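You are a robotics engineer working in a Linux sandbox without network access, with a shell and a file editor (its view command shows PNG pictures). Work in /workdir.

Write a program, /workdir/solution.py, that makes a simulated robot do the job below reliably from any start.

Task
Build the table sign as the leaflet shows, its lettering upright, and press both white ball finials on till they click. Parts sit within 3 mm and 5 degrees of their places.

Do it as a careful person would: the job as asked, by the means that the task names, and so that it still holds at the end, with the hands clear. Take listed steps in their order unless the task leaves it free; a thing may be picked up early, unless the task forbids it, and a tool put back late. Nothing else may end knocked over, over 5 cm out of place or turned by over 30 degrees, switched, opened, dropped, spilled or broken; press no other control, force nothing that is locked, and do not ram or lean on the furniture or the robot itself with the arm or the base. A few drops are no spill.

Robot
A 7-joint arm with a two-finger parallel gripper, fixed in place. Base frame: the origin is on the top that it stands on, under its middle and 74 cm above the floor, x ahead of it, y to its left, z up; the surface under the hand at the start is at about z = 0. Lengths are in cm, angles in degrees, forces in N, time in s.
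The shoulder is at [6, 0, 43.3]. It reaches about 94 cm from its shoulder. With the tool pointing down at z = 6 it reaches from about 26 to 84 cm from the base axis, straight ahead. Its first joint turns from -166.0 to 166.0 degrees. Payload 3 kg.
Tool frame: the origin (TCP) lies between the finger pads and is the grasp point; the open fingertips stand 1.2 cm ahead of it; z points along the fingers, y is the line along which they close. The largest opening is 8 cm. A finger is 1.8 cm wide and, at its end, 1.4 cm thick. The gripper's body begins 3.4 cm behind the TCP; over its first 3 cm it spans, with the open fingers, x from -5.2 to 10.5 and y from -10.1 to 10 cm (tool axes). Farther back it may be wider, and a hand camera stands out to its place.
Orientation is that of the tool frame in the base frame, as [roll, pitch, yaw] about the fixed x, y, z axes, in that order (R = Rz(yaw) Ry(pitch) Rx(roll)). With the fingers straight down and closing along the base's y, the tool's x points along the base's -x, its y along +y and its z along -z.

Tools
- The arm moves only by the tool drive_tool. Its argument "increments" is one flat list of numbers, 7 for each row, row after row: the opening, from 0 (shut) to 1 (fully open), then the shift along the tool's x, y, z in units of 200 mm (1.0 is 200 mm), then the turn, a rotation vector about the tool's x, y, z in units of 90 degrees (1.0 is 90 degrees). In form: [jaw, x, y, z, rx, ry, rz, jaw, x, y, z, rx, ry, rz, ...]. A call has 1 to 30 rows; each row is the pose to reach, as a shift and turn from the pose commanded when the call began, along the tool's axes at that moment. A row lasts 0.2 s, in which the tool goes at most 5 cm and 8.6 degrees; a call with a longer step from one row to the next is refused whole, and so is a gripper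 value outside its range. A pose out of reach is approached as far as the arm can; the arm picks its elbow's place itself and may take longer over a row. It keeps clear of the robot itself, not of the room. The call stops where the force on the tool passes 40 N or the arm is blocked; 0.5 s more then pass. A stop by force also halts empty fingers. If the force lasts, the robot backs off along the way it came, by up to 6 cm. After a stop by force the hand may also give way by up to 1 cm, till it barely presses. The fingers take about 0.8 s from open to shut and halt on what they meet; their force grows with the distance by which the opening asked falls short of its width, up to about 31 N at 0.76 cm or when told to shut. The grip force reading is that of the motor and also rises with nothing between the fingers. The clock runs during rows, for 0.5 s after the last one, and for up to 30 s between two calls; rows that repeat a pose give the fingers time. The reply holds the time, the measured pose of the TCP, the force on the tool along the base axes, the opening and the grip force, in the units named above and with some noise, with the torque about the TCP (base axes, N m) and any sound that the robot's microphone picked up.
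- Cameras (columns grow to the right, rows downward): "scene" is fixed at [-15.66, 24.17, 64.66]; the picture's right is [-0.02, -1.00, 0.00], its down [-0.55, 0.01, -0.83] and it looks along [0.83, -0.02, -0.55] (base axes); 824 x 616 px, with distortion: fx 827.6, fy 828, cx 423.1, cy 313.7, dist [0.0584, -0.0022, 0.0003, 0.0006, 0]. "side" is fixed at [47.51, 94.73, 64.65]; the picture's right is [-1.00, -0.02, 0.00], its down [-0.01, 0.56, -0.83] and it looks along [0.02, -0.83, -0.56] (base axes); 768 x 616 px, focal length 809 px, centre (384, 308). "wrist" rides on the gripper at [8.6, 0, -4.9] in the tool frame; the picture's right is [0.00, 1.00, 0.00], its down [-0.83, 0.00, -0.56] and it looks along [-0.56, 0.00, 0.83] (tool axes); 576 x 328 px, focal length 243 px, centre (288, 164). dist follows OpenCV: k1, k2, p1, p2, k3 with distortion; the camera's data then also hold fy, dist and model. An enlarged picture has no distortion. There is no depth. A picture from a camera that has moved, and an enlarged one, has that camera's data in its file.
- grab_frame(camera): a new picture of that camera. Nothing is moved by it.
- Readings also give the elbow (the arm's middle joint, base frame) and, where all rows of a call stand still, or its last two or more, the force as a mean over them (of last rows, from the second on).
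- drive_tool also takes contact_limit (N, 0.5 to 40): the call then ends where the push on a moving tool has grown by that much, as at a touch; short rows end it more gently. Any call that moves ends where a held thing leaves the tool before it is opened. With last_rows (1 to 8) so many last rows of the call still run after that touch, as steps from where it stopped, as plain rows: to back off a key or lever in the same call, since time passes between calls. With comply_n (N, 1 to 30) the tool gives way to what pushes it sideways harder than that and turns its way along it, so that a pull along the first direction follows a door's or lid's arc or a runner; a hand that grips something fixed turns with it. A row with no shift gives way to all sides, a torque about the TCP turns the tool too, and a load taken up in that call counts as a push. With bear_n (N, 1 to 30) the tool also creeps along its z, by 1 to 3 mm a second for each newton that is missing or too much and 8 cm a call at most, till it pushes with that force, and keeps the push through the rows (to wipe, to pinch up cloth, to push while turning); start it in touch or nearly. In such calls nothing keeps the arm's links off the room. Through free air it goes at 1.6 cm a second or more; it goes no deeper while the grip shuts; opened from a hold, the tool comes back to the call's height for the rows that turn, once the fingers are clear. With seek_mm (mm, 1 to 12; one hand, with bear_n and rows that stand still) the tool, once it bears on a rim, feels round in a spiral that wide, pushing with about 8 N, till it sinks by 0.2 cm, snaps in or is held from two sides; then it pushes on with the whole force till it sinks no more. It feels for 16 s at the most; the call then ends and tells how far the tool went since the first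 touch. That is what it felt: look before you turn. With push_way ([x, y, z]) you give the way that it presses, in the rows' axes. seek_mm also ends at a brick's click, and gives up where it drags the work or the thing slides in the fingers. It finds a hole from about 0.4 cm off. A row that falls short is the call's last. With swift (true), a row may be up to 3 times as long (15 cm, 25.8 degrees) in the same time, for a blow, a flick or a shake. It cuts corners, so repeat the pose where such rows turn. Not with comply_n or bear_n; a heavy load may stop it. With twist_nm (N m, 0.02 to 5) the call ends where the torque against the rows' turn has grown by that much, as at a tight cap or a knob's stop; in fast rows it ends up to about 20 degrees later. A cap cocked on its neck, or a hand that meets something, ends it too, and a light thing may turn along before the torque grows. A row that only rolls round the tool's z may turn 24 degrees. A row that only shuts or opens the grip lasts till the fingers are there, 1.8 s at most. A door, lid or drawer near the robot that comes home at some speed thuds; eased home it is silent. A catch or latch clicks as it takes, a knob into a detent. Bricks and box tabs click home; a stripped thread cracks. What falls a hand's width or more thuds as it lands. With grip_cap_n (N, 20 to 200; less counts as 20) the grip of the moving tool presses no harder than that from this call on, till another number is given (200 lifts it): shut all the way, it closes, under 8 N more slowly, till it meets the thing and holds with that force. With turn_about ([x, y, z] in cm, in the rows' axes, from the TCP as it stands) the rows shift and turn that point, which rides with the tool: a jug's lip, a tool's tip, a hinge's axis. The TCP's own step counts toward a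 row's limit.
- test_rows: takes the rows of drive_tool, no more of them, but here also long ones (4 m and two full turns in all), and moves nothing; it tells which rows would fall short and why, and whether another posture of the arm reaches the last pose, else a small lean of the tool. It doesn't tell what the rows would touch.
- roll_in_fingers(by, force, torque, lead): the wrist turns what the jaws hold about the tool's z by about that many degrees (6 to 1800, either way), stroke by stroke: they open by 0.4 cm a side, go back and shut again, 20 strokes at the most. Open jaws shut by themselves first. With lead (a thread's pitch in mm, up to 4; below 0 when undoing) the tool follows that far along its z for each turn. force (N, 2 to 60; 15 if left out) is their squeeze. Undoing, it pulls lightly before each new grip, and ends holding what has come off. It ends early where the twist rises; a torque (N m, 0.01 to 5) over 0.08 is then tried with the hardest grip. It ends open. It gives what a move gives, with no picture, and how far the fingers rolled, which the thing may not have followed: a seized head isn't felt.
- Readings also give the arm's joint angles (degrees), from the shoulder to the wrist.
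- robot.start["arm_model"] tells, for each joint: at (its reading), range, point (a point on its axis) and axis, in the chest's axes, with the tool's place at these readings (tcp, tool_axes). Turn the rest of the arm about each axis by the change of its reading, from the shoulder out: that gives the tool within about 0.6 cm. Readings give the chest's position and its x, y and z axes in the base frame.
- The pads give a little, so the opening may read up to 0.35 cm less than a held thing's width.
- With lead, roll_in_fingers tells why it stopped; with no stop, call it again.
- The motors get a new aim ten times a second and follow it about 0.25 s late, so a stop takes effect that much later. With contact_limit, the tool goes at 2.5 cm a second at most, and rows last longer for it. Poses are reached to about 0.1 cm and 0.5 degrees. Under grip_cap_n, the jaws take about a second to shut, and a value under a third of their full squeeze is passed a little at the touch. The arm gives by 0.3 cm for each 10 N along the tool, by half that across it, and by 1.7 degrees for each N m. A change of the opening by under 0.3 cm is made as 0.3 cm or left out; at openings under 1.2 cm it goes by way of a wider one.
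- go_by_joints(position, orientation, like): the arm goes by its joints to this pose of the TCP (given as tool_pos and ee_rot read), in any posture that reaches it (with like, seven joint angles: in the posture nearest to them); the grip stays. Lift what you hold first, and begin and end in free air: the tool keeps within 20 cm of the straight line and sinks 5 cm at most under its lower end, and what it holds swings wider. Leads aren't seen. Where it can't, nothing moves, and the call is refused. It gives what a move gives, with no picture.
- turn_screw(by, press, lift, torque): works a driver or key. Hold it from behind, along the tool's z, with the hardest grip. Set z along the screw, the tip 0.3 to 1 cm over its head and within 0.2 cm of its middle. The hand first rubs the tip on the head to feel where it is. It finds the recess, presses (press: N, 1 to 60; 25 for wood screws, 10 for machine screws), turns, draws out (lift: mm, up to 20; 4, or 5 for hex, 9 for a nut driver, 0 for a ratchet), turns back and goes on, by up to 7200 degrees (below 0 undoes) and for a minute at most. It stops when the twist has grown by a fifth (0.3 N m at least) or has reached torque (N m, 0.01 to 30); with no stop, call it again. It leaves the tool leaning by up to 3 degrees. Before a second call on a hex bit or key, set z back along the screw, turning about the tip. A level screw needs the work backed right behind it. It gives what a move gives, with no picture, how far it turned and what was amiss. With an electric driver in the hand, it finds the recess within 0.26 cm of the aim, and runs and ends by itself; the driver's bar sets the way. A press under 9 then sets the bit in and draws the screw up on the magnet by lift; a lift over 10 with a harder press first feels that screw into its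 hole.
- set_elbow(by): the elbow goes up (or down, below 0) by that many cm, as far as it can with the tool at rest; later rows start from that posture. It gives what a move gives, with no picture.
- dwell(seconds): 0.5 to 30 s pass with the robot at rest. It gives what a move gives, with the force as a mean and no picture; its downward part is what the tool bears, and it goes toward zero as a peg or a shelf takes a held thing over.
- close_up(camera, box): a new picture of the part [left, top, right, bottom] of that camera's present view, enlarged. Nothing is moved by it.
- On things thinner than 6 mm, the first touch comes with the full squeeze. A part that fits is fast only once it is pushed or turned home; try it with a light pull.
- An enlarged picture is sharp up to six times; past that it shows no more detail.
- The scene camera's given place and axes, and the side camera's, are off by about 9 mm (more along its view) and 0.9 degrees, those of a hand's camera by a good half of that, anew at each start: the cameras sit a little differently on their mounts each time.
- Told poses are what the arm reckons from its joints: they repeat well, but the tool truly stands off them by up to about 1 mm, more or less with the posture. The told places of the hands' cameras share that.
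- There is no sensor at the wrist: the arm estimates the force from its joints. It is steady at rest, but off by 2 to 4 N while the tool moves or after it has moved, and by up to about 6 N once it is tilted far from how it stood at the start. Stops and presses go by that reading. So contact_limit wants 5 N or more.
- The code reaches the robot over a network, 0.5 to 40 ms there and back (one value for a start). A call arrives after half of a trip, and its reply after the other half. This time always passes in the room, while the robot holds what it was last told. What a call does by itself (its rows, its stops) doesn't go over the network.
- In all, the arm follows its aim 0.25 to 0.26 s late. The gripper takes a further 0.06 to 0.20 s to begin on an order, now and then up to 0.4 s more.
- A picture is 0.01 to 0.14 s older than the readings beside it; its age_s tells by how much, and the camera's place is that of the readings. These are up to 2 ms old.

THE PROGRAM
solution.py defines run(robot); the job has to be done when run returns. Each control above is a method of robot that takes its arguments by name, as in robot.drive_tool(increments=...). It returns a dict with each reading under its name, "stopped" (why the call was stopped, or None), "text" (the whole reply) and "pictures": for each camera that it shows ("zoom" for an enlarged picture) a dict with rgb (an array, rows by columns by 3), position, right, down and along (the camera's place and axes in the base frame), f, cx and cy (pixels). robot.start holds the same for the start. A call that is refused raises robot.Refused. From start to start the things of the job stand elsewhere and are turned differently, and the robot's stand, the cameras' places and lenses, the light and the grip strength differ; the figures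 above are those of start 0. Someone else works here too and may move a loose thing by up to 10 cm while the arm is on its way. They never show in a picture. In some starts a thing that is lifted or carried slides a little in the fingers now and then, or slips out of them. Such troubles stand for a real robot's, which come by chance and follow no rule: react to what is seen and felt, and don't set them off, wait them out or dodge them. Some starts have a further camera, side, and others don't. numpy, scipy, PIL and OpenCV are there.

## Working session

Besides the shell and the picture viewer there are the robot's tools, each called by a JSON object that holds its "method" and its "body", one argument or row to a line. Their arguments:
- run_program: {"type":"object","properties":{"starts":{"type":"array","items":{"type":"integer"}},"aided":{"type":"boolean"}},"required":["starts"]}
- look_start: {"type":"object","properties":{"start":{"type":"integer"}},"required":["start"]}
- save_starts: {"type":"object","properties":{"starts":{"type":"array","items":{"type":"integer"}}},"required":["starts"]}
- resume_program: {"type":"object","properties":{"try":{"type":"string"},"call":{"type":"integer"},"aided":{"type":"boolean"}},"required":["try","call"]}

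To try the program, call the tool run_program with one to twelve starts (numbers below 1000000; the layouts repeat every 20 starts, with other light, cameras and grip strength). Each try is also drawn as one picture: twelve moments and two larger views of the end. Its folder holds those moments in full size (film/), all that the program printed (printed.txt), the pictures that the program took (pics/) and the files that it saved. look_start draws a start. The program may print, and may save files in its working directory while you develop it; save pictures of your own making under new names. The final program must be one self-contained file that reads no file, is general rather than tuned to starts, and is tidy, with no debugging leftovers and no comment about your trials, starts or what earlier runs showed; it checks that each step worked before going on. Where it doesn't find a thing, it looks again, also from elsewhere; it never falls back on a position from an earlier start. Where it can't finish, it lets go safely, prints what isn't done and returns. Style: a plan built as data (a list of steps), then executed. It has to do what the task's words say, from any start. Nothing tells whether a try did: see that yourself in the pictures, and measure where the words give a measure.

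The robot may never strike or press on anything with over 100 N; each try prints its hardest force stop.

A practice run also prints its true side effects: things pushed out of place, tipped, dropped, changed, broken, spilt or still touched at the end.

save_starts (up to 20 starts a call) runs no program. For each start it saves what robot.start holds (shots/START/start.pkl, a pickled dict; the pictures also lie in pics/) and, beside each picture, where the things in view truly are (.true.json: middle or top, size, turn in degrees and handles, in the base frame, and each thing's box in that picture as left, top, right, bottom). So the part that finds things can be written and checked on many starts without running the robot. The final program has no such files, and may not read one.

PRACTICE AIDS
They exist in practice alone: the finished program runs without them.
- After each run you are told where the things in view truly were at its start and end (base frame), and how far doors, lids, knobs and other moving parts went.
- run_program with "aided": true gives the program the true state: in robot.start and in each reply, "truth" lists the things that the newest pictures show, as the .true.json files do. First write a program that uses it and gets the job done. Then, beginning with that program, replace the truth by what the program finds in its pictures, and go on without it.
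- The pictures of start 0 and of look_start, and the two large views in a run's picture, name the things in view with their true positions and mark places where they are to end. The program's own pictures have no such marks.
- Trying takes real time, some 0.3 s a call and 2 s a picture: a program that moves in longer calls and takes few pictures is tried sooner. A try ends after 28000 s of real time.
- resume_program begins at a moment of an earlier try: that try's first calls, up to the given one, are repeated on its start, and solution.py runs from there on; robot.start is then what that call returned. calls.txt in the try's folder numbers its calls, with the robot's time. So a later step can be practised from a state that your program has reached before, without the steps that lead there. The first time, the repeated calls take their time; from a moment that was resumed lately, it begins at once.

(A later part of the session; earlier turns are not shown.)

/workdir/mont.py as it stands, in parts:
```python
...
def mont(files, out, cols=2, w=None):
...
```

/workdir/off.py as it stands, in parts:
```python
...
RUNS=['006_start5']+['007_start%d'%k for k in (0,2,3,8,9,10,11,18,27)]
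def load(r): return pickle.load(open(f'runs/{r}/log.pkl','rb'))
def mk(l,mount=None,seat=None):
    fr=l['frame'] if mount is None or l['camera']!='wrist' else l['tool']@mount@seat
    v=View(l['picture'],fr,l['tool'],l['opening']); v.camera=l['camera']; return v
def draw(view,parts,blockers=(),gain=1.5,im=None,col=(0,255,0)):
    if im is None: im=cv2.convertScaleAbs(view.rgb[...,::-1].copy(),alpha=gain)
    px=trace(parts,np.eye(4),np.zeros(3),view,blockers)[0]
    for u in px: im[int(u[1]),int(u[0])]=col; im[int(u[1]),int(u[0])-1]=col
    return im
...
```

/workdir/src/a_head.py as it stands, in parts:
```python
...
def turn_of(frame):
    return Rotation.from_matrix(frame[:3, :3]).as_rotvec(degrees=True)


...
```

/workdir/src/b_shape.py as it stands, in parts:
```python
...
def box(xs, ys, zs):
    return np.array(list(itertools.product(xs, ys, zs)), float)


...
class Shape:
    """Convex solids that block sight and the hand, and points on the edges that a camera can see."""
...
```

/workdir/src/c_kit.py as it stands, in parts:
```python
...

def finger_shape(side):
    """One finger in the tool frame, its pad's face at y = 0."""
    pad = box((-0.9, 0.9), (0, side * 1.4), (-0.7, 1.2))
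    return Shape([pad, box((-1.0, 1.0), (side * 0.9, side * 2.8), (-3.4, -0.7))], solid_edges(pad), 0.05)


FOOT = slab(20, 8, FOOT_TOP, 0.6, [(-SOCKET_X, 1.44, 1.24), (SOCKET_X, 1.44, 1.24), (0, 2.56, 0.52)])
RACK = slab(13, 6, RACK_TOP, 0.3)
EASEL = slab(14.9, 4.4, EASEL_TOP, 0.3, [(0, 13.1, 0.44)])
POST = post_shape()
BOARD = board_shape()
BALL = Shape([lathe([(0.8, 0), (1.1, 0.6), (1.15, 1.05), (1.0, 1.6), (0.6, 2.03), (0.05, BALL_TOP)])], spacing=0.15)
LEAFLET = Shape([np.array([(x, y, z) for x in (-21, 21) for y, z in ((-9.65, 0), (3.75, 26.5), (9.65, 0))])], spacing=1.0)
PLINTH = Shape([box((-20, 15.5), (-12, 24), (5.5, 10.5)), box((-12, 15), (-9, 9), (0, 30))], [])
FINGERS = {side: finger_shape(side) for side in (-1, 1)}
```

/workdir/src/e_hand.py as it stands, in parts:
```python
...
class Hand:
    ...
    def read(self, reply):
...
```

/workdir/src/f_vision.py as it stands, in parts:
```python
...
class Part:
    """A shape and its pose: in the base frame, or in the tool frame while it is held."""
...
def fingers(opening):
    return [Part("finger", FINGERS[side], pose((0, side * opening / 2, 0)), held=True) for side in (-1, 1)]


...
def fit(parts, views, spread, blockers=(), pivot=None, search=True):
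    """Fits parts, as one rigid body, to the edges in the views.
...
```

```bash
cd /workdir && cat src/d_arm.py src/e_hand.py src/f_vision.py
```

```text
# ---------------------------------------------------------------- the arm's geometry

class Arm:
    """Kinematics of the arm, for many postures at once. Postures are planned with the elbow on top."""

    def __init__(self, start):
        model = start["arm_model"]
        chest = np.eye(4)
        chest[:3, :3], chest[:3, 3] = np.array(start["chest axes"]).T, start["chest position"]
        self.at = np.array(model["at"], float)
        self.low, self.high = np.array(model["range"], float).T
        self.points = carry(chest, model["point"])
        self.axes = unit(np.array(model["axis"]) @ chest[:3, :3].T)
        self.tool = np.eye(4)
        self.tool[:3, :3] = Rotation.from_matrix(chest[:3, :3] @ np.array(model["tool_axes"]).T).as_matrix()
        self.tool[:3, 3] = carry(chest, model["tcp"])
        self.base = self.points[0] * (1, 1, 0)

    def chain(self, joints):
        """The tool's pose and each joint's point and axis."""
        frame = np.tile(np.eye(4), (len(joints), 1, 1))
        points, axes = np.zeros((2, len(joints), 7, 3))
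        for k, angles in enumerate((joints - self.at).T):
            points[:, k] = frame[:, :3, :3] @ self.points[k] + frame[:, :3, 3]
            axes[:, k] = frame[:, :3, :3] @ self.axes[k]
            step = np.tile(np.eye(4), (len(joints), 1, 1))
            step[:, :3, :3] = Rotation.from_rotvec(angles[:, None] * self.axes[k], degrees=True).as_matrix()
            step[:, :3, 3] = self.points[k] - step[:, :3, :3] @ self.points[k]
            frame = frame @ step
        return frame @ self.tool, points, axes

    def solve(self, goals, seed=None):
        """Joint angles for each goal, and by how much they miss it."""
        goals = np.asarray(goals)
        low, high = self.low + 3, self.high - 3
        low[3], low[5], low[6], high[6] = 38, 6, -720, 720
        if seed is None:
            bearing = heading((goals[:, :3, 3] - self.base).T)
            joints = np.tile([0.0, 15, 0, 120, 0, 50, 0], (len(goals), 1))
            joints[:, 0] = bearing
            joints[:, 6] = wrap(bearing - heading(-goals[:, :3, 0].T))
        else:
            joints = np.broadcast_to(seed, (len(goals), 7)).astype(float)
        for _ in range(20):
            tools, points, axes = self.chain(joints)
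            turn = Rotation.from_matrix(goals[:, :3, :3] @ tools[:, :3, :3].transpose(0, 2, 1)).as_rotvec()
            error = np.c_[goals[:, :3, 3] - tools[:, :3, 3], 40 * turn]
            rates = np.concatenate([np.cross(axes, tools[:, None, :3, 3] - points), 40 * axes], axis=2)
            rates[:, 2] = 0
            for _ in range(2):
                square = rates @ rates.transpose(0, 2, 1) + 4 * np.eye(7)
                step = np.degrees(np.linalg.solve(square, rates @ error[..., None])[..., 0])
                rates[((joints <= low) & (step < 0)) | ((joints >= high) & (step > 0))] = 0
            joints = np.clip(joints + np.clip(step, -20, 20), low, high)
            joints[:, 2] *= 0.5
        if seed is None:
            middle = (self.low[6] + self.high[6]) / 2
            joints[:, 6] = middle + wrap(joints[:, 6] - middle)
        return joints, norm(error)

    def strain(self, joints, miss):
        """A cost that grows near joint limits, a stretched elbow and a straight wrist."""
        spare = np.minimum(joints - self.low, self.high - joints)
        spare[:, 3] = np.minimum(2.5 * (self.high[3] - joints[:, 3]), joints[:, 3] - 33)
        spare[:, 5] = np.minimum(spare[:, 5], joints[:, 5])
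        cost = (np.maximum(1 - spare / 25, 0) ** 2).sum(1) * 6 + (joints[:, 4] / 90) ** 2
        return cost + np.where((miss > 0.15) | (spare.min(1) < 7), 1000 + miss, 0)


def hand_balls(opening):
    """The hand as balls in the tool frame: x, y, z and radius."""
    half = opening / 2
    balls = [(8.8, 0, -5.7, 2.3), (5.5, 0, -7.5, 1.5), (0, 0, -15, 7.5)]
    balls += [(-3.4, y, z, 2) for y in (-1.2, 1.2) for z in (-5.6, -8)]
    balls += [(x, y, -4.9, 1.5) for x in (-1, 1) for y in np.linspace(-8.8, 8.8, 13)]
    balls += [(0, y, -7.6, 3.2) for y in np.linspace(-7.2, 7.2, 7)]
    for side in (-1, 1):
        balls += [(x, side * (half + 0.7), z, 0.72) for x in (-0.3, 0.3) for z in (0.55, -0.5)]
        balls += [(0, side * (half + 1.4), -1.7, 1.1), (0, side * (half + 1.7), -2.8, 1.2)]
    return np.array(balls)


# ---------------------------------------------------------------- moving the hand

def line(start, goal, step, turn=7.5):
    """Evenly spaced poses after start, the last of them goal."""
    move = inverse(start) @ goal
    shift, spin = move[:3, 3], turn_of(move)
    count = int(max(1, np.ceil(norm(shift) / step), np.ceil(norm(spin) / turn)))
    return [start @ pose(shift * k / count, spin * k / count) for k in range(1, count + 1)]


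class Hand:
    """Drives the tool and keeps the newest readings. aim is the pose that was last commanded."""

    def __init__(self, robot):
        self.robot = robot
        self.read(robot.start)
        self.aim = self.tool
        self.jaw = min(self.opening / MAX_OPENING, 1.0)

    def read(self, reply):
        self.tool = pose(reply["tool_pos"])
        self.tool[:3, :3] = Rotation.from_euler("xyz", reply["ee_rot"], degrees=True).as_matrix()
        self.joints = np.array(reply["joint angles"], float)
        self.force = np.array(reply["contact_force"], float)
        self.opening = reply["gripper_width"]
        self.stopped = reply["stopped"]
        self.text = reply["text"]
        debug("   t", reply["t"], "p", reply["tool_pos"], "F", reply["contact_force"], "w", self.opening, "q", self.joints.round().astype(int).tolist(), [l for l in self.text.split("\n") if not l.startswith(("t:", "tool_pos", "ee_rot", "contact_force", "torque", "gripper_", "joint", "elbow", "chest", "mean f"))] or "")  # DEBUG

    def drive(self, poses, **options):
        """Goes through the poses, one row each. Tells whether the hand got to the last one."""
        while poses:
            steps = [inverse(self.aim) @ p for p in poses[:30]]
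            steps = list(itertools.takewhile(lambda s: norm(turn_of(s)) < 165, steps))
            rows = [[self.jaw, *(s[:3, 3] / 20), *(turn_of(s) / 90)] for s in steps]
            self.read(self.robot.drive_tool(increments=np.ravel(rows).tolist(), **options))
            self.aim, poses = poses[len(steps) - 1], poses[len(steps):]
            lag = inverse(self.aim) @ self.tool
            if self.stopped or norm(lag[:3, 3]) > 1.5 or norm(turn_of(lag)) > 4:
                self.aim = self.tool
                return False
        return True

    def go(self, goal, step=3.0, **options):
        return self.drive(line(self.aim, goal, step), **options)

    def set_opening(self, width):
        self.jaw = min(width / MAX_OPENING, 1.0)
        self.drive([self.aim] * 4)

    def rest(self):
        self.read(self.robot.dwell(seconds=0.5))


# ---------------------------------------------------------------- pictures

def camera_pose(picture):
    frame = pose(picture["position"])
    axes = np.array([picture["right"], picture["down"], picture["along"]]).T
    frame[:3, :3] = Rotation.from_matrix(axes).as_matrix()
    return frame


def sample(image, pixels):
    """The image's values at pixel positions of shape (rows, columns, 2)."""
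    grid = (pixels - 0.5).astype(np.float32)
    return cv2.remap(image, grid[..., 0], grid[..., 1], cv2.INTER_LINEAR, borderMode=cv2.BORDER_CONSTANT)


class View:
    """A picture, the pose of its camera, and where the hand was."""

    def __init__(self, picture, frame, tool, opening):
        self.rgb = picture["rgb"]
        self.size = np.array(self.rgb.shape[1::-1])
        self.focus = np.array([picture["f"], picture.get("fy", picture["f"])])
        self.centre = np.array([picture["cx"], picture["cy"]])
        self.barrel = picture.get("dist", (0.0, 0.0))[:2]
        self.frame, self.tool, self.opening = frame, tool, opening
        self.eye = frame[:3, 3]

    def project(self, points):
        local = (points - self.eye) @ self.frame[:3, :3]
        plane = local[..., :2] / np.maximum(local[..., 2:], 1e-3)
        square = np.minimum((plane ** 2).sum(-1, keepdims=True), 2)
        return self.centre + self.focus * plane * (1 + self.barrel[0] * square + self.barrel[1] * square ** 2)

    def shows(self, pixels, border=0):
        return ((pixels > border) & (pixels < self.size - border)).all(-1)

    def tones(self):
        return cv2.GaussianBlur(np.sqrt(self.rgb.astype(np.float32) + 4), (0, 0), 0.9)

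    def grain(self):
        """The gradient that noise alone gives."""
        return float(np.median(norm(self.tones[:, 2:] - self.tones[:, :-2]))) + 0.01

    def directions(self):
        """Edge directions as doubled angles, of length near 1 on any clear edge."""
        dx, dy = (cv2.Sobel(self.tones, cv2.CV_32F, *axis, scale=0.25) for axis in ((1, 0), (0, 1)))
        xx, yy, xy = (dx * dx).sum(2), (dy * dy).sum(2), (dx * dy).sum(2)
        level = cv2.dilate(xx + yy, np.ones((5, 5))) + (4 * self.grain) ** 2
        return np.dstack([(xx - yy) / level, 2 * xy / level])

    def edges_near(self, pixels, normals, reach):
        """How far along each normal the nearest clear edge lies, and how clear it is."""
        offsets = np.arange(-reach - 2, reach + 3)
        across = pixels[:, None] + offsets[:, None] * normals[:, None]
        along = normals[:, None, ::-1] * (1, -1)
        profile = np.mean([sample(self.tones, across + k * along) for k in (-1.5, 0, 1.5)], axis=0)
        slope = norm(profile[:, 2:] - profile[:, :-2])
        before, here, after = slope[:, :-2], slope[:, 1:-1], slope[:, 2:]
        offsets = offsets[2:-2]
        peaks = np.where((here >= before) & (here >= after), here, 0)
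        best = np.arange(len(pixels)), np.argmax(peaks * np.exp(-(offsets / reach) ** 2 * 1.5), axis=1)
        fine = 0.5 * (before - after)[best] / np.minimum((before - 2 * here + after)[best], -1e-6)
        return offsets[best[1]] + np.clip(fine, -1, 1), np.clip(peaks[best] / self.grain / 2.5 - 0.6, 0, 1)


# ---------------------------------------------------------------- fitting a shape's edges to pictures

class Part:
    """A shape and its pose: in the base frame, or in the tool frame while it is held."""

    def __init__(self, name, shape, frame=None, held=False):
        self.name, self.shape, self.frame, self.held = name, shape, frame, held

    def at(self, tool):
        return tool @ self.frame if self.held else self.frame


def fingers(opening):
    return [Part("finger", FINGERS[side], pose((0, side * opening / 2, 0)), held=True) for side in (-1, 1)]


def trace(parts, change, pivot, view, blockers):
    """The parts' visible edge points in a view: pixels, normals, and pixel rates for a shift and a turn."""
    parent = view.tool if parts[0].held else np.eye(4)
    placed = [(part.shape, parent @ change @ part.frame) for part in parts]
    points, tangents = [], []
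    for shape, frame in placed:
        keep = shape.facing(carry(inverse(frame), view.eye))
        points.append(carry(frame, shape.points[keep]))
        tangents.append(shape.tangents[keep] @ frame[:3, :3].T)
    points, tangents = np.vstack(points), np.vstack(tangents)
    keep = view.shows(view.project(points), 4)
    points, tangents = points[keep], tangents[keep]
    hiders = [(*item, -0.01) for item in placed] + [(p.shape, p.at(view.tool), 0.06) for p in blockers]
    for shape, frame, margin in hiders:
        back = inverse(frame)
        keep = ~shape.hides(carry(back, view.eye), carry(back, points), margin)
        points, tangents = points[keep], tangents[keep]
    pixels = view.project(points)
    along = view.project(points + 0.01 * tangents) - pixels
    arm = points - carry(parent, pivot)
    moves = [axis + 0 * arm for axis in parent[:3, :3].T]
    moves += [np.radians(np.cross(axis, arm)) for axis in parent[:3, :3].T]
    rates = np.stack([(view.project(points + 0.01 * move) - pixels) * 100 for move in moves], axis=-1)
    stretch = np.sqrt(norm(along) / max(norm(along).max(initial=0), 1e-9))
    return pixels, unit(along)[:, ::-1] * (1, -1), rates, stretch


def nudge(pivot, step):
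    return pose(pivot + step[:3], step[3:]) @ pose(-pivot)


def align(traces, views, spread):
    """The shift and turn, within the spread, that lays the traced edges on edges of the same direction."""
    random = np.random.default_rng(0)
    middle, scatter = np.zeros(6), np.diag(spread ** 2)
    best = middle
    for _ in range(7):
        tries = random.multivariate_normal(middle, scatter, 1500)
        tries[0] = best
        score, count = np.zeros(len(tries)), 1e-9
        for (pixels, normals, rates, weight), view in zip(traces, views):
            if len(pixels) < 3:
                continue
            pick = random.permutation(len(pixels))[:160]
            moved = pixels[pick] + np.einsum("nij,kj->kni", rates[pick], tries)
            sway = np.median(np.einsum("kni,ni->kn", moved - pixels[pick], normals[pick]).std(0))
            blur = np.clip(sway / 5, 0.8, 12)
            found = sample(cv2.GaussianBlur(view.directions, (0, 0), blur), moved) * (1 + blur / 2)
            x, y = normals[pick].T
            score += (found[..., 0] * (x * x - y * y) + found[..., 1] * 2 * x * y) @ weight[pick]
            count += weight[pick].sum()
        score = score / count - 0.004 * ((tries / spread) ** 2).sum(1)
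        elite = tries[np.argsort(-score)[:40]]
        best, middle = elite[0], elite[:10].mean(0)
        scatter = 0.8 * np.cov(elite.T) + 0.1 * scatter
    return best


def fit(parts, views, spread, blockers=(), pivot=None, search=True):
    """Fits parts, as one rigid body, to the edges in the views.

    spread tells how far it may be off: along and about the axes of the frame that it is given in.
    Returns the change of pose and the share of its visible edges that the pictures confirm.
    """
    spread = np.array(spread, float)
    pivot = parts[0].frame[:3, 3] if pivot is None else np.array(pivot, float)
    total = np.zeros(6)

    def traced():
        return [trace(parts, nudge(pivot, total), pivot + total[:3], view, blockers) for view in views]

    if search:
        total = align(traced(), views, spread)
    for reach in (7, 5, 4, 3, 3):
        rows = [(np.einsum("ni,nij->nj", normals, rates), *view.edges_near(pixels, normals, reach), weight)
                for (pixels, normals, rates, weight), view in zip(traced(), views) if len(pixels)]
        if sum(len(row[0]) for row in rows) < 12:
            return np.eye(4), 0.0
        rates, gaps, clear, weight = (np.concatenate(column) for column in zip(*rows))
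        step = np.zeros(6)
        for _ in range(5):
            left = gaps - rates @ step
            trust = 0.3 * weight * clear / (1 + (left / (reach / 4)) ** 2)
            square = (rates.T * trust) @ rates + np.diag(spread ** -2)
            step = np.linalg.solve(square, (rates.T * trust) @ gaps - total / spread ** 2)
        total = total + step
    return nudge(pivot, total), float(np.average((np.abs(left) < 1.5) * (clear > 0.3), weights=weight))
```

```bash
cd /workdir && cat src/g_eyes.py src/h_space.py src/z_debug.py x4.py off.py fm3.py mont.py
```

```text
# ---------------------------------------------------------------- the cameras

class Eyes:
    """Takes pictures. mount is what the wrist camera truly sits off its told place, in the tool frame."""

    def __init__(self, robot, hand):
        self.robot, self.hand = robot, hand
        self.first = robot.start["pictures"]
        self.seat = inverse(hand.tool) @ camera_pose(self.first["wrist"])
        self.mount = np.eye(4)

    def view(self, camera, picture, tool=None):
        frame = camera_pose(picture)
        if camera == "wrist":
            tool = frame @ inverse(self.seat) if tool is None else tool
            frame = tool @ self.mount @ self.seat
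        view = View(picture, frame, self.hand.tool if tool is None else tool, self.hand.opening)
        view.camera, view.picture = camera, picture  # DEBUG
        return view

    def expected(self, camera="wrist", tool=None):
        """The view that the camera has now, or would have from the given tool pose, without a new picture."""
        return self.view(camera, self.first[camera], self.hand.tool if tool is None else tool)

    def whole(self, camera="wrist"):
        return logged(self.view(camera, self.robot.grab_frame(camera=camera)["pictures"][camera]))

    def close(self, points, slack, camera="wrist"):
        """An enlarged picture of the points and slack cm around them, or None where they are out of view."""
        wide = self.expected(camera)
        pixels = wide.project(points)
        inside = wide.shows(pixels)
        if not inside.any():
            return None
        pad = slack * wide.focus[0] / norm(points[inside] - wide.eye).mean()
        pixels = np.clip(pixels, 0, wide.size)
        low, high = pixels.min(0) - pad, pixels.max(0) + pad
        half = wide.size / 2 * np.clip(((high - low) / wide.size).max(), 1 / 6, 0.95)
        middle = np.clip((low + high) / 2, half, wide.size - half)
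        window = np.r_[middle - half, middle + half].astype(int).tolist()
        return logged(self.view(camera, self.robot.close_up(camera=camera, box=window)["pictures"]["zoom"]))


# ---------------------------------------------------------------- finding room for the arm

def upright_tool(position, yaw, tilt=0.0):
    """Fingers down, the camera toward yaw; a tilt swings the fingers toward the camera's side."""
    return flat(*position, yaw) @ pose(turn=(180, 0, 0)) @ pose(turn=(0, tilt, 0))


def balls_of(part):
    """A held part as balls in the tool frame."""
    points = part.shape.points[::max(1, len(part.shape.points) // 60)]
    return np.c_[carry(part.frame, points), np.full(len(points), 0.3)]


class Space:
    """Knows what stands where, and how much room a posture leaves."""

    MARGIN = 17.0

    def __init__(self, arm):
        self.arm = arm
        self.parts = [Part("plinth", PLINTH, np.eye(4))]
        self.sites = []

    def standing(self):
        return [part for part in self.parts if not part.held]

    def fence(self):
        """The arm stays near the robot and the places of the job: walls may stand beyond."""
        ring = lathe([(self.MARGIN, 0)])[:, :2]
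        sites = np.vstack([self.arm.base[:2] + 0.7 * ring, *self.sites])
        return ConvexHull((sites[:, None] + ring).reshape(-1, 2)).equations

    def room(self, joints, opening, target=None, load=None):
        """The least gap in each posture. The fingers may touch the target."""
        tools, points, _ = self.arm.chain(joints)
        balls = hand_balls(opening) if load is None else np.vstack([hand_balls(opening), balls_of(load)])
        centres = np.einsum("nij,bj->nbi", tools[:, :3, :3], balls[:, :3]) + tools[:, None, :3, 3]
        links = [points[:, 4] + share * (points[:, 3] - points[:, 4]) for share in (0, 0.25, 0.5)]
        links.append(tools[:, :3, 3] - 22 * tools[:, :3, 2])
        centres = np.concatenate([centres, np.stack(links, axis=1)], axis=1)
        radii = np.r_[balls[:, 3], np.full(len(links), 7.0)]
        bulky = np.r_[(balls[:, 2] < -4) & (balls[:, 3] > 1), np.ones(len(links), bool)]
        fence = self.fence()
        gaps = np.minimum(centres[..., 2], -(centres[..., :2] @ fence[:, :2].T + fence[:, 2]).max(-1)) - radii
        if target is not None:
            gaps[:, ~bulky] = np.inf
        for part in self.standing():
            local = carry(inverse(part.frame), centres)
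            near = (norm(local - part.shape.middle) - radii < part.shape.radius + 4) & (bulky | (part is not target))
            gaps[near] = np.minimum(gaps[near], part.shape.distance(local[near]) - (near * radii)[near])
        return gaps.min(1)

    def costs(self, tools, opening, target=None, joints=None):
        """A cost for each way of doing something, given as a short run of tool poses; and its first posture."""
        tools = np.asarray(tools)
        total, first = np.zeros(len(tools)), None
        for poses in tools.transpose(1, 0, 2, 3):
            joints, miss = self.arm.solve(poses, joints)
            first = joints if first is None else first
            cost = self.arm.strain(joints, miss)
            fine = cost < 1000
            gap = self.room(joints[fine], opening, target) if fine.any() else np.zeros(0)
            cost[fine] += 8 * np.maximum(1 - gap / 3, 0) ** 2 + np.where(gap < 0.25, 500 - 20 * gap, 0)
            total = np.maximum(total, cost)
        return total, first

    def route(self, start, tool, goal, opening, load):
        """Tool poses that lead from the posture start to the pose goal, over everything in between."""
        end, _ = self.arm.solve([goal])
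        hang = 1.5 if load is None else max(1.5, tool[2, 3] - carry(load.at(tool), load.shape.corners)[:, 2].min())
        near = norm(goal[:2, 3] - tool[:2, 3]) < 4 and np.abs(end[0] - start).max() < 60
        best = None
        for level in ([0] if near else []) + [20, 25, 30, 36]:
            stops = [start]
            for frame, seed in ((tool, start), (goal, end[0])):
                rise = level + hang - frame[2, 3]
                if rise > 0.5:
                    lifts = [raised(frame, rise * share) for share in (0.35, 0.7, 1)]
                    stops += list(self.arm.solve(lifts, seed)[0])[::1 if frame is tool else -1]
            stops.append(end[0])
            joints = np.vstack([np.linspace(a, b, int(np.abs(b - a).max() / 1.0) + 2)[1:]
                                for a, b in zip(stops, stops[1:])])
            gaps = self.room(np.vstack([start, joints[::2], end]), opening, load=load)
            lack = min(2.5, gaps[0] - 0.3, gaps[-1] - 0.3) - gaps.min()
            if best is None or lack < best[0]:
                best = lack, gaps.min(), joints
            if lack <= 0:
                break
        debug("route level", level, "lack %.1f gap %.1f" % best[:2], end.round().tolist())  # DEBUG
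        if best[0] > 0 and best[1] < 0.5:
            raise Trouble("there is no free way for the arm")
        return thinned([tool, *self.arm.chain(best[2])[0][:-1], goal])


def thinned(path):
    """Keeps as few poses of a dense path as the rows allow, closer together at both ends."""
    lengths = [max(norm(m[:3, 3]) / 3.6, norm(turn_of(m)) / 6.8) for m in map(lambda a, b: inverse(a) @ b, path, path[1:])]
    marks = np.r_[0, np.cumsum(lengths) + 1e-6 * np.arange(1, len(path))]
    count = int(np.ceil(marks[-1])) + 2
    speeds = np.minimum(1, 0.4 * np.minimum(np.arange(1, count + 1), np.arange(count, 0, -1)))
    poses = []
    for index in np.interp(np.cumsum(speeds) / speeds.sum() * marks[-1], marks, np.arange(len(path))):
        k = min(int(index), len(path) - 2)
        move = inverse(path[k]) @ path[k + 1]
        poses.append(path[k] @ pose(move[:3, 3] * (index - k), turn_of(move) * (index - k)))
    return poses
LOG = []
def debug(*a):
    with open("debug.txt", "a") as f: print(*a, file=f)
def logged(view):
    LOG.append(dict(picture=view.picture, camera=view.camera, tool=view.tool, frame=view.frame, opening=view.opening, tag=TAG[0]))
    return view
TAG = [""]
def save_log():
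    import pickle
    pickle.dump(LOG, open("log.pkl", "wb"))
def run(robot):
    hand = Hand(robot); arm = Arm(robot.start); eyes = Eyes(robot, hand); space = Space(arm)
    T = robot.start['truth']
    shapes = dict(foot=(FOOT, -1.6), post=(POST, -7.3), chalk=(BOARD, 0), ball=(BALL, -1.1), leaflet=(LEAFLET, -13.3))
    P = {}
    for t in T:
        for k, (s, dz) in shapes.items():
            if k in t['name']:
                x, y, z = t['centre']; P.setdefault(k, []).append(Part(k, s, flat(x, y, z + dz, t['yaw'])))
    P['rack'] = [Part('rack', RACK, raised((P['post'][0].frame + P['post'][1].frame) / 2, -0.7))]
    P['easel'] = [Part('easel', EASEL, raised(P['chalk'][0].frame, -7.2))]
    for k in P:
        space.parts += P[k]
        if k != 'leaflet': space.sites += [p.frame[:2, 3] for p in P[k]]
    space.sites.append(hand.tool[:2, 3])
    LOG.append(dict(tag='truth', parts={k: [p.frame for p in v] for k, v in P.items()}, seat=eyes.seat))
    def travel(goal):
        ok = hand.drive(space.route(hand.joints, hand.aim, goal, hand.opening, None))
        if not ok: print('NOT THERE', hand.text)
        hand.rest()
    def best(cands, extra=0):
        c, q = space.costs([[x] for x in cands], hand.opening)
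        c = c + extra + np.abs(q - hand.joints).max(1) / 100
        k = np.argmin(c); debug('cost', c[k].round(1)); return cands[k]
    hand.go(raised(hand.aim, 42 - hand.aim[2, 3]))
    mid = np.mean(space.sites[:-1], 0); b = heading(mid - arm.base[:2])
    for k, (db, r, dy) in enumerate([(0, 38, 0), (-22, 48, 35), (22, 52, -45)]):
        p = arm.base + flat(0, 0, 0, b + db)[:3, 0] * r + UP * 42
        space.sites.append(p[:2]); travel(upright_tool(p, b + 180 + dy, 10))
        TAG[0] = 'wide'; eyes.whole()
        for n in ('foot', 'rack', 'easel'):
            TAG[0] = n; part = P[n][0]
            pts = carry(part.frame, part.shape.corners)
            if n != 'foot': pts = np.vstack([pts, pts + UP * 12])
            eyes.close(pts, 2)
        if k < 2:
            TAG[0] = 'finger'
            for f in fingers(hand.opening): eyes.close(carry(f.at(hand.tool), f.shape.solids[0]), 0.5)
            hand.set_opening(3)
    def hover(name, point, h, yaws):
        cands = [upright_tool(point + UP * h, y, t) for y in yaws for t in (0, -10, 10, -20, 20)]
        travel(best(cands, np.tile([0, 1, 1, 3, 3], len(yaws))))
        TAG[0] = name
    for p in P['post'][:1]:
        hover('post', carry(p.frame, UP * 12.3), 7, heading(p.frame[:3, 0]) + np.arange(4) * 90)
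        eyes.close(carry(p.frame, p.shape.corners), 0.5); eyes.close(carry(p.frame, POST.solids[2]), 0.5)
    p = P['foot'][0]
    hover('foothover', carry(p.frame, (6.65, 0, 3.2)), 14, heading(p.frame[:3, 0]) + np.arange(4) * 90)
    eyes.close(carry(p.frame, p.shape.corners), 0.5); eyes.close(carry(p.frame, [(6.65, 0, 3.2)]), 0.5)
    p = P['chalk'][0]
    hover('board', carry(p.frame, UP * 4.3), 8, heading(p.frame[:3, 0]) + np.arange(2) * 180)
    eyes.close(carry(p.frame, p.shape.corners), 0.5)
    for p in P['ball']:
        hover('ball', p.frame[:3, 3], 9, np.arange(12) * 30)
        eyes.close(carry(p.frame, p.shape.corners), 1.0)
    save_log()
import glob,pickle,os
_src=''.join(open(f).read() for f in ['src/z_debug.py']+sorted(glob.glob('src/[a-w]_*.py')))
exec(compile(_src,'all','exec'))
def debug(*a): pass
from scipy.optimize import least_squares
from mont import mont
RUNS=['006_start5']+['007_start%d'%k for k in (0,2,3,8,9,10,11,18,27)]
def load(r): return pickle.load(open(f'runs/{r}/log.pkl','rb'))
def mk(l,mount=None,seat=None):
    fr=l['frame'] if mount is None or l['camera']!='wrist' else l['tool']@mount@seat
    v=View(l['picture'],fr,l['tool'],l['opening']); v.camera=l['camera']; return v
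def draw(view,parts,blockers=(),gain=1.5,im=None,col=(0,255,0)):
    if im is None: im=cv2.convertScaleAbs(view.rgb[...,::-1].copy(),alpha=gain)
    px=trace(parts,np.eye(4),np.zeros(3),view,blockers)[0]
    for u in px: im[int(u[1]),int(u[0])]=col; im[int(u[1]),int(u[0])-1]=col
    return im
np.set_printoptions(suppress=True,linewidth=200,precision=3)
exec(open('off.py').read())
E=np.array([[(.83,.08,1.1),(.83,1.36,1.1)],[(.87,.96,-.38),(.87,.96,.8)],[(.87,1.45,-.38),(.87,1.45,.8)],[(.86,.3,-.43),(.86,.85,-.43)],
 [(-.86,.06,-.43),(-.86,.8,-.43)],[(-.8,.86,-.44),(.8,.86,-.44)],[(.87,1.62,-.52),(.93,2.1,-1.15)],[(-.8,0.01,-.43),(-.35,0.01,-.43)]])
if os.path.exists('tmp/E.npy'): E=np.load('tmp/E.npy')
def fshape(E,side):
    s=Shape([box((-.1,.1),(side*.4,side*.5),(0.3,.4))],[(a*(1,side,1),b*(1,side,1),(1,0,0),(1,0,0),True) for a,b in E],0.04); return s
DATA=[(load(r)) for r in RUNS]
V=[[mk(l) for l in L if l['tag']=='finger'] for L in DATA]
def fit_fingers(views,eye,mount):
    # joint over openings: emulate by one Part list per view
    return
import copy
M=[None]*len(DATA)
def trace_v(view,ch,piv):
    return trace(fingers(view.opening),ch,piv,view,())
_trace=trace
def trace(parts,change,pivot,view,blockers):
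    if parts[0].name=='finger': parts=fingers(view.opening)
    return _trace(parts,change,pivot,view,blockers)
for it in range(4):
    FINGERS.update({s:fshape(E,s) for s in(-1,1)})
    rows=[[] for _ in E]
    for k,(L,vs) in enumerate(zip(DATA,V)):
        eye=L[0]['seat'][:3,3]
        ch,q=fit(fingers(8),vs,[.6,.4,.6,.5,.5,.5],pivot=eye)
        M[k]=inverse(ch)
        if it in(0,3):
            c=inverse(L[0]['seat'])@M[k]@L[0]['seat']; c8=[fit(fingers(8),x,[.6,.4,.6,.5,.5,.5],pivot=eye) for x in (vs[:2],vs[2:])]
            print(RUNS[k],round(q,2),c[:3,3],turn_of(c),'| single',[(round(b,2),norm((inverse(a)@ch)[:3,3]).round(2),turn_of(inverse(a)@ch).round(2).tolist()) for a,b in c8])
        for v in vs:
            for side in(-1,1):
                F=v.tool@ch@pose((0,side*v.opening/2,0))
                for j,(a,b) in enumerate(E):
                    t=np.linspace(0,1,20)[:,None]; P=(a+t*(b-a))*(1,side,1); px=v.project(carry(F,P)); ok=v.shows(px,6)
                    if ok.sum()<3: continue
                    d=unit(px[-1]-px[0]); n=np.tile([d[1],-d[0]],(20,1))
                    g,c=v.edges_near(px,n,6 if it<2 else 4)
                    J=np.stack([((v.project(carry(F,P+.01*e*(1,side,1)))-px)*n).sum(1)*100 for e in np.eye(3)],1)
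                    rows[j].append(np.c_[J*(1-t),J*t,g,c][ok])
    for j,r in enumerate(rows):
        r=np.vstack(r); A,g,c=r[:,:6],r[:,6],r[:,7]; x=np.zeros(6)
        for _ in range(6):
            w=c/(1+((g-A@x)/1.0)**2); x=np.linalg.solve((A.T*w)@A+np.eye(6)*1e4,(A.T*w)@g)
        E[j]+=x.reshape(2,3)
        if it==3: print(j,E[j].ravel(),'clear',c.mean().round(2),'res',np.median(np.abs(g-A@x)).round(2))
np.save('tmp/E.npy',E); pickle.dump(M,open('tmp/M.pkl','wb'))
mont([draw(V[k][i],[Part('finger2',p.shape,inverse(M[k])@p.frame,True) for p in fingers(V[k][i].opening)]) for k,i in [(1,0),(2,1),(3,3),(4,0),(5,1),(6,2)]],'tmp/m.png',3)
import sys, cv2, numpy as np
def mont(files, out, cols=2, w=None):
    ims=[cv2.imread(f) if isinstance(f,str) else f for f in files]
    if w: ims=[cv2.resize(i,(w,int(i.shape[0]*w/i.shape[1])),interpolation=cv2.INTER_AREA) for i in ims]
    H=max(i.shape[0] for i in ims); W=max(i.shape[1] for i in ims)
    rows=(len(ims)+cols-1)//cols
    M=np.zeros((rows*H,cols*W,3),np.uint8)
    for k,i in enumerate(ims):
        r,c=divmod(k,cols); M[r*H:r*H+i.shape[0],c*W:c*W+i.shape[1]]=i
        if isinstance(files[k],str):
            cv2.putText(M,files[k].split('/')[-1][:-4],(c*W+4,r*H+14),0,0.45,(0,255,255),1)
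    cv2.imwrite(out,M)
if __name__=='__main__':
    mont(sys.argv[4:],sys.argv[1],int(sys.argv[2]),int(sys.argv[3]) or None)
```

View /workdir/start0/pics/000_scene.png

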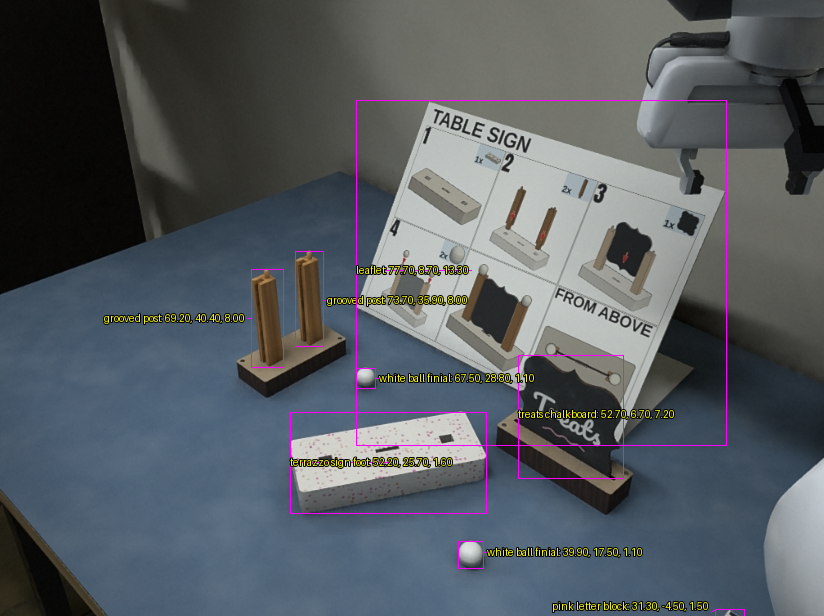

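```bash
cd /workdir && cat > s2.py <<'EOF'
exec(open('off.py').read())
M=pickle.load(open('tmp/M.pkl','rb'))
for k,r in enumerate(RUNS[:3]):
    L=load(r)
    print(r,[ (l['tag'],l['picture']['f'].__round__()) for l in L[1:]])
EOF
python3 s2.py; nproc; python3 -c "import cv2,scipy,numpy;print(cv2.__version__,scipy.__version__,numpy.__version__)"
```

```text
006_start5 [('wide', 243), ('foot', 753), ('rack', 823), ('easel', 604), ('finger', 820), ('finger', 823), ('wide', 243), ('foot', 1087), ('rack', 830), ('easel', 594), ('finger', 810), ('finger', 810), ('wide', 243), ('foot', 700), ('rack', 688), ('easel', 746), ('post', 624), ('post', 1452), ('foothover', 432), ('foothover', 1460), ('board', 389), ('ball', 1094), ('ball', 1228)]
007_start0 [('wide', 243), ('foot', 1109), ('rack', 801), ('easel', 604), ('finger', 823), ('finger', 823), ('wide', 243), ('foot', 792), ('rack', 823), ('easel', 591), ('finger', 806), ('finger', 806), ('wide', 243), ('foot', 798), ('rack', 680), ('easel', 768), ('post', 629), ('post', 1452), ('foothover', 517), ('foothover', 1452), ('board', 390), ('ball', 1219), ('ball', 1157)]
007_start2 [('wide', 243), ('foot', 584), ('rack', 698), ('easel', 565), ('finger', 823), ('finger', 823), ('wide', 243), ('foot', 671), ('rack', 897), ('easel', 610), ('finger', 806), ('finger', 806), ('wide', 243), ('foot', 726), ('rack', 649), ('easel', 849), ('post', 624), ('post', 1452), ('foothover', 515), ('foothover', 1452), ('board', 390), ('ball', 1247), ('ball', 1247)]
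2
4.12.0 1.16.1 2.3.5
```

```bash
cd /workdir && cat > s2.py <<'EOF'
exec(open('off.py').read())
M=pickle.load(open('tmp/M.pkl','rb'))
G=pickle.load(open('tmp/G.pkl','rb')) if os.path.exists('tmp/G.pkl') else np.eye(4)
ims=[]
for k,r in enumerate(RUNS):
    L=load(r); T=L[0]['parts']; seat=L[0]['seat']
    V=lambda tag:[mk(l,G@M[k],seat) for l in L[1:] if l['tag']==tag]
    allp={n:[Part(n,s,f) for f in T[n]] for n,s in dict(foot=FOOT,post=POST,chalk=BOARD,ball=BALL,rack=RACK,easel=EASEL,leaflet=LEAFLET).items()}
    def others(ps): return [p for v in allp.values() for p in v if p not in ps]+fingers(3)
    out=[]
    def go(name,ps,vs,spread=(.5,.5,.01,.01,.01,1.5)):
        ch,q=fit(ps,vs,spread,others(ps))
        d=(ch@ps[0].frame)[:3,3]-ps[0].frame[:3,3]
        dt=d@vs[-1].tool[:3,:3]
        out.append('%s q%.2f %s %.1f'%(name,q,np.round(dt,2).tolist(),turn_of(ch)[2]))
        return [Part(p.name,p.shape,ch@p.frame) for p in ps]
    f=go('foot',allp['foot'],V('foot')); 
    f2=go('fh',allp['foot'],V('foothover'))
    p=go('post',allp['post'][:1],V('post'))
    b=go('board',allp['chalk'],V('board'))
    for j in(0,1): bb=go('ball',allp['ball'][j:j+1],V('ball')[j:j+1])
    print(r,' | '.join(out))
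    if k==1:
        ims=[draw(V('foot')[0],f),draw(V('foothover')[0],f2),draw(V('foothover')[1],f2),draw(V('post')[0],p),draw(V('post')[1],p),draw(V('board')[0],b),draw(V('ball')[1],bb)]
mont(ims,'tmp/m.png',3)
EOF
python3 s2.py
```

```text
Traceback (most recent call last):
  File "/workdir/s2.py", line 8, in <module>
    allp={n:[Part(n,s,f) for f in T[n]] for n,s in dict(foot=FOOT,post=POST,chalk=BOARD,ball=BALL,rack=RACK,easel=EASEL,leaflet=LEAFLET).items()}
                                  ~^^^
KeyError: 'leaflet'
```

View /workdir/tmp/m.png

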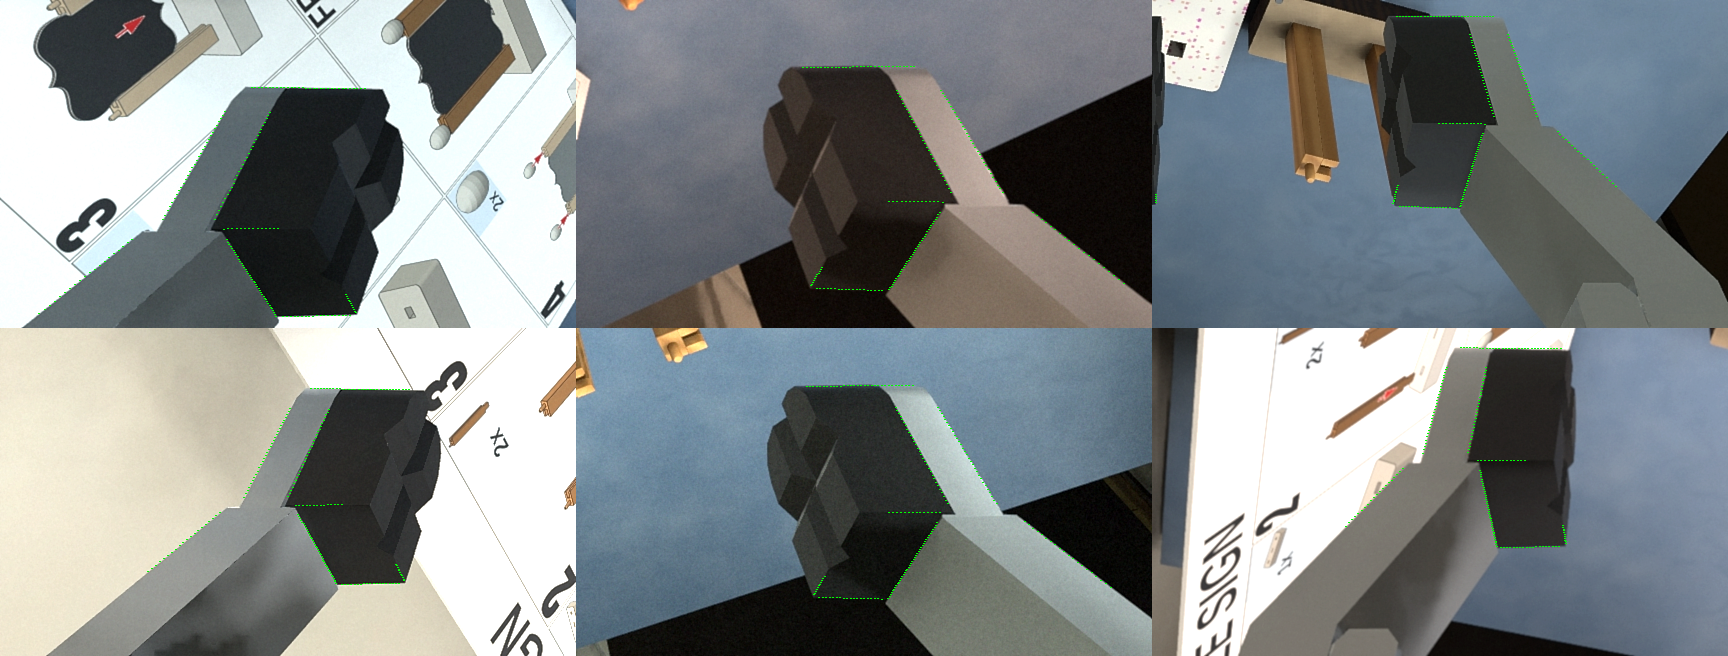

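```bash
cd /workdir && python3 - <<'EOF'
s=open('src/c_kit.py').read()
a=s.index('def finger_shape'); b=s.index('FOOT = slab')
s=s[:a]+'''def finger_shape(side):
    """One finger in the tool frame, its pad's face at y = 0."""
    pad = box((-0.9, 0.9), (0, side * 1.44), (-0.45, 1.2))
    stem = np.vstack([box((-0.9, 0.9), (side * 0.8, side * 1.6), (-0.45,)), box((-1.05, 1.05), (side * 0.9, side * 3), (-3.4,))])
    return Shape([pad, stem], [])


def finger_lines(side):
    """The edges of a finger that the wrist camera sees."""
    lines = np.array([(0.797, 0.080, 1.142, 0.819, 1.360, 1.140), (0.901, 0.943, -0.380, 0.893, 0.950, 0.800),
                      (0.896, 1.438, -0.380, 0.901, 1.427, 0.800), (0.879, 0.300, -0.438, 0.875, 0.850, -0.441),
                      (-0.865, 0.060, -0.434, -0.873, 0.800, -0.450), (-0.800, 0.809, -0.482, 0.800, 0.806, -0.494),
                      (0.917, 1.588, -0.541, 0.962, 1.997, -1.225), (-0.800, -0.012, -0.449, -0.350, -0.004, -0.450)])
    core = box((-0.1, 0.1), (side * 0.4, side * 0.5), (0.3, 0.4))
    front = (1, 0, 0)
    return Shape([core], [(a, b, front, front, True) for a, b in lines.reshape(-1, 2, 3) * (1, side, 1)], 0.04)


'''+s[b:]
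s=s.rstrip('\n')+'\nFINGER_LINES = {side: finger_lines(side) for side in (-1, 1)}\n'
open('src/c_kit.py','w').write(s)
s=open('src/f_vision.py').read()
s=s.replace('''def fingers(opening):
    return [Part("finger", FINGERS[side],''','''def fingers(opening, shapes=FINGERS):
    return [Part("finger", shapes[side],''')
open('src/f_vision.py','w').write(s)
EOF
sed -i "s/for f in T\[n\]\]/for f in T.get(n,[])]/" s2.py; python3 s2.py
```

```text
006_start5 foot q0.61 [-0.05, -0.14, 0.01] 0.3 | fh q1.00 [0.04, -0.02, 0.0] 0.4 | post q0.89 [0.06, 0.02, 0.01] 0.1 | board q0.81 [0.07, 0.03, -0.0] -0.3 | ball q0.53 [-0.07, -0.01, 0.01] 0.1 | ball q0.58 [0.0, 0.01, 0.0] -0.1
007_start0 foot q0.81 [0.06, -0.09, 0.03] -0.4 | fh q1.00 [-0.01, 0.04, 0.01] -0.4 | post q0.92 [0.16, 0.03, 0.0] 0.1 | board q0.68 [0.01, -0.0, 0.0] 0.0 | ball q0.61 [-0.01, -0.02, -0.0] -0.0 | ball q0.57 [-0.02, -0.03, -0.0] -0.0
007_start2 foot q0.79 [-0.01, -0.14, 0.01] -0.5 | fh q1.00 [-0.0, -0.04, -0.01] -0.5 | post q0.89 [-0.04, -0.01, -0.0] 0.1 | board q0.79 [-0.21, -0.09, 0.0] -0.4 | ball q0.47 [-0.06, 0.02, -0.02] 0.1 | ball q0.46 [-0.11, -0.03, -0.04] 0.1
007_start3 foot q0.55 [0.43, -0.25, 0.08] 0.6 | fh q1.00 [0.14, 0.05, 0.0] 0.3 | post q0.87 [0.1, -0.03, 0.0] 0.1 | board q0.81 [0.37, 0.03, 0.0] 0.2 | ball q0.67 [0.12, 0.08, 0.02] 0.0 | ball q0.53 [0.12, 0.1, 0.02] -0.1
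007_start8 foot q0.36 [0.08, -0.19, 0.02] -0.5 | fh q1.00 [0.14, 0.0, 0.04] -0.4 | post q0.91 [0.26, 0.06, 0.01] 0.2 | board q0.92 [0.29, -0.03, 0.11] 0.1 | ball q0.00 [0.0, 0.0, 0.0] 0.0 | ball q0.62 [0.01, 0.1, -0.0] -0.1
007_start9 foot q0.47 [0.02, -0.13, 0.01] 0.2 | fh q1.00 [0.1, 0.02, 0.03] 0.2 | post q0.89 [0.12, 0.04, 0.0] 0.1 | board q0.89 [0.06, -0.0, 0.0] 0.2 | ball q0.60 [0.02, 0.02, 0.01] 0.0 | ball q0.54 [0.05, -0.0, 0.01] -0.1
007_start10 foot q0.71 [-0.02, -0.13, 0.0] -0.3 | fh q1.00 [0.11, 0.01, -0.0] -0.3 | post q0.91 [0.1, -0.01, 0.0] 0.1 | board q0.92 [0.1, -0.12, 0.02] 0.5 | ball q0.48 [-0.05, 0.01, 0.01] -0.1 | ball q0.56 [0.1, -0.08, 0.04] 0.1
007_start11 foot q0.73 [0.22, 0.1, 0.05] 0.2 | fh q0.97 [-0.01, 0.08, 0.01] 0.3 | post q0.89 [0.16, 0.01, 0.0] -0.1 | board q0.92 [-0.5, 0.03, 0.0] -0.1 | ball q0.37 [-0.94, -0.01, 0.17] -0.0 | ball q0.43 [0.01, -0.15, -0.0] 0.1
007_start18 foot q0.68 [0.15, -0.23, 0.04] 0.1 | fh q1.00 [0.12, 0.0, 0.0] 0.0 | post q0.90 [0.1, -0.01, 0.01] 0.2 | board q0.90 [0.07, 0.01, 0.0] -0.3 | ball q0.55 [0.06, -0.0, 0.01] -0.0 | ball q0.64 [0.03, -0.06, 0.01] 0.0
007_start27 foot q0.69 [0.2, -0.14, 0.04] 0.5 | fh q1.00 [0.04, 0.09, 0.0] 0.5 | post q0.93 [0.06, 0.09, 0.0] 0.1 | board q0.80 [0.11, -0.0, -0.0] 0.0 | ball q0.53 [0.03, 0.1, 0.01] 0.1 | ball q0.55 [-0.02, 0.01, -0.0] 0.0
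```

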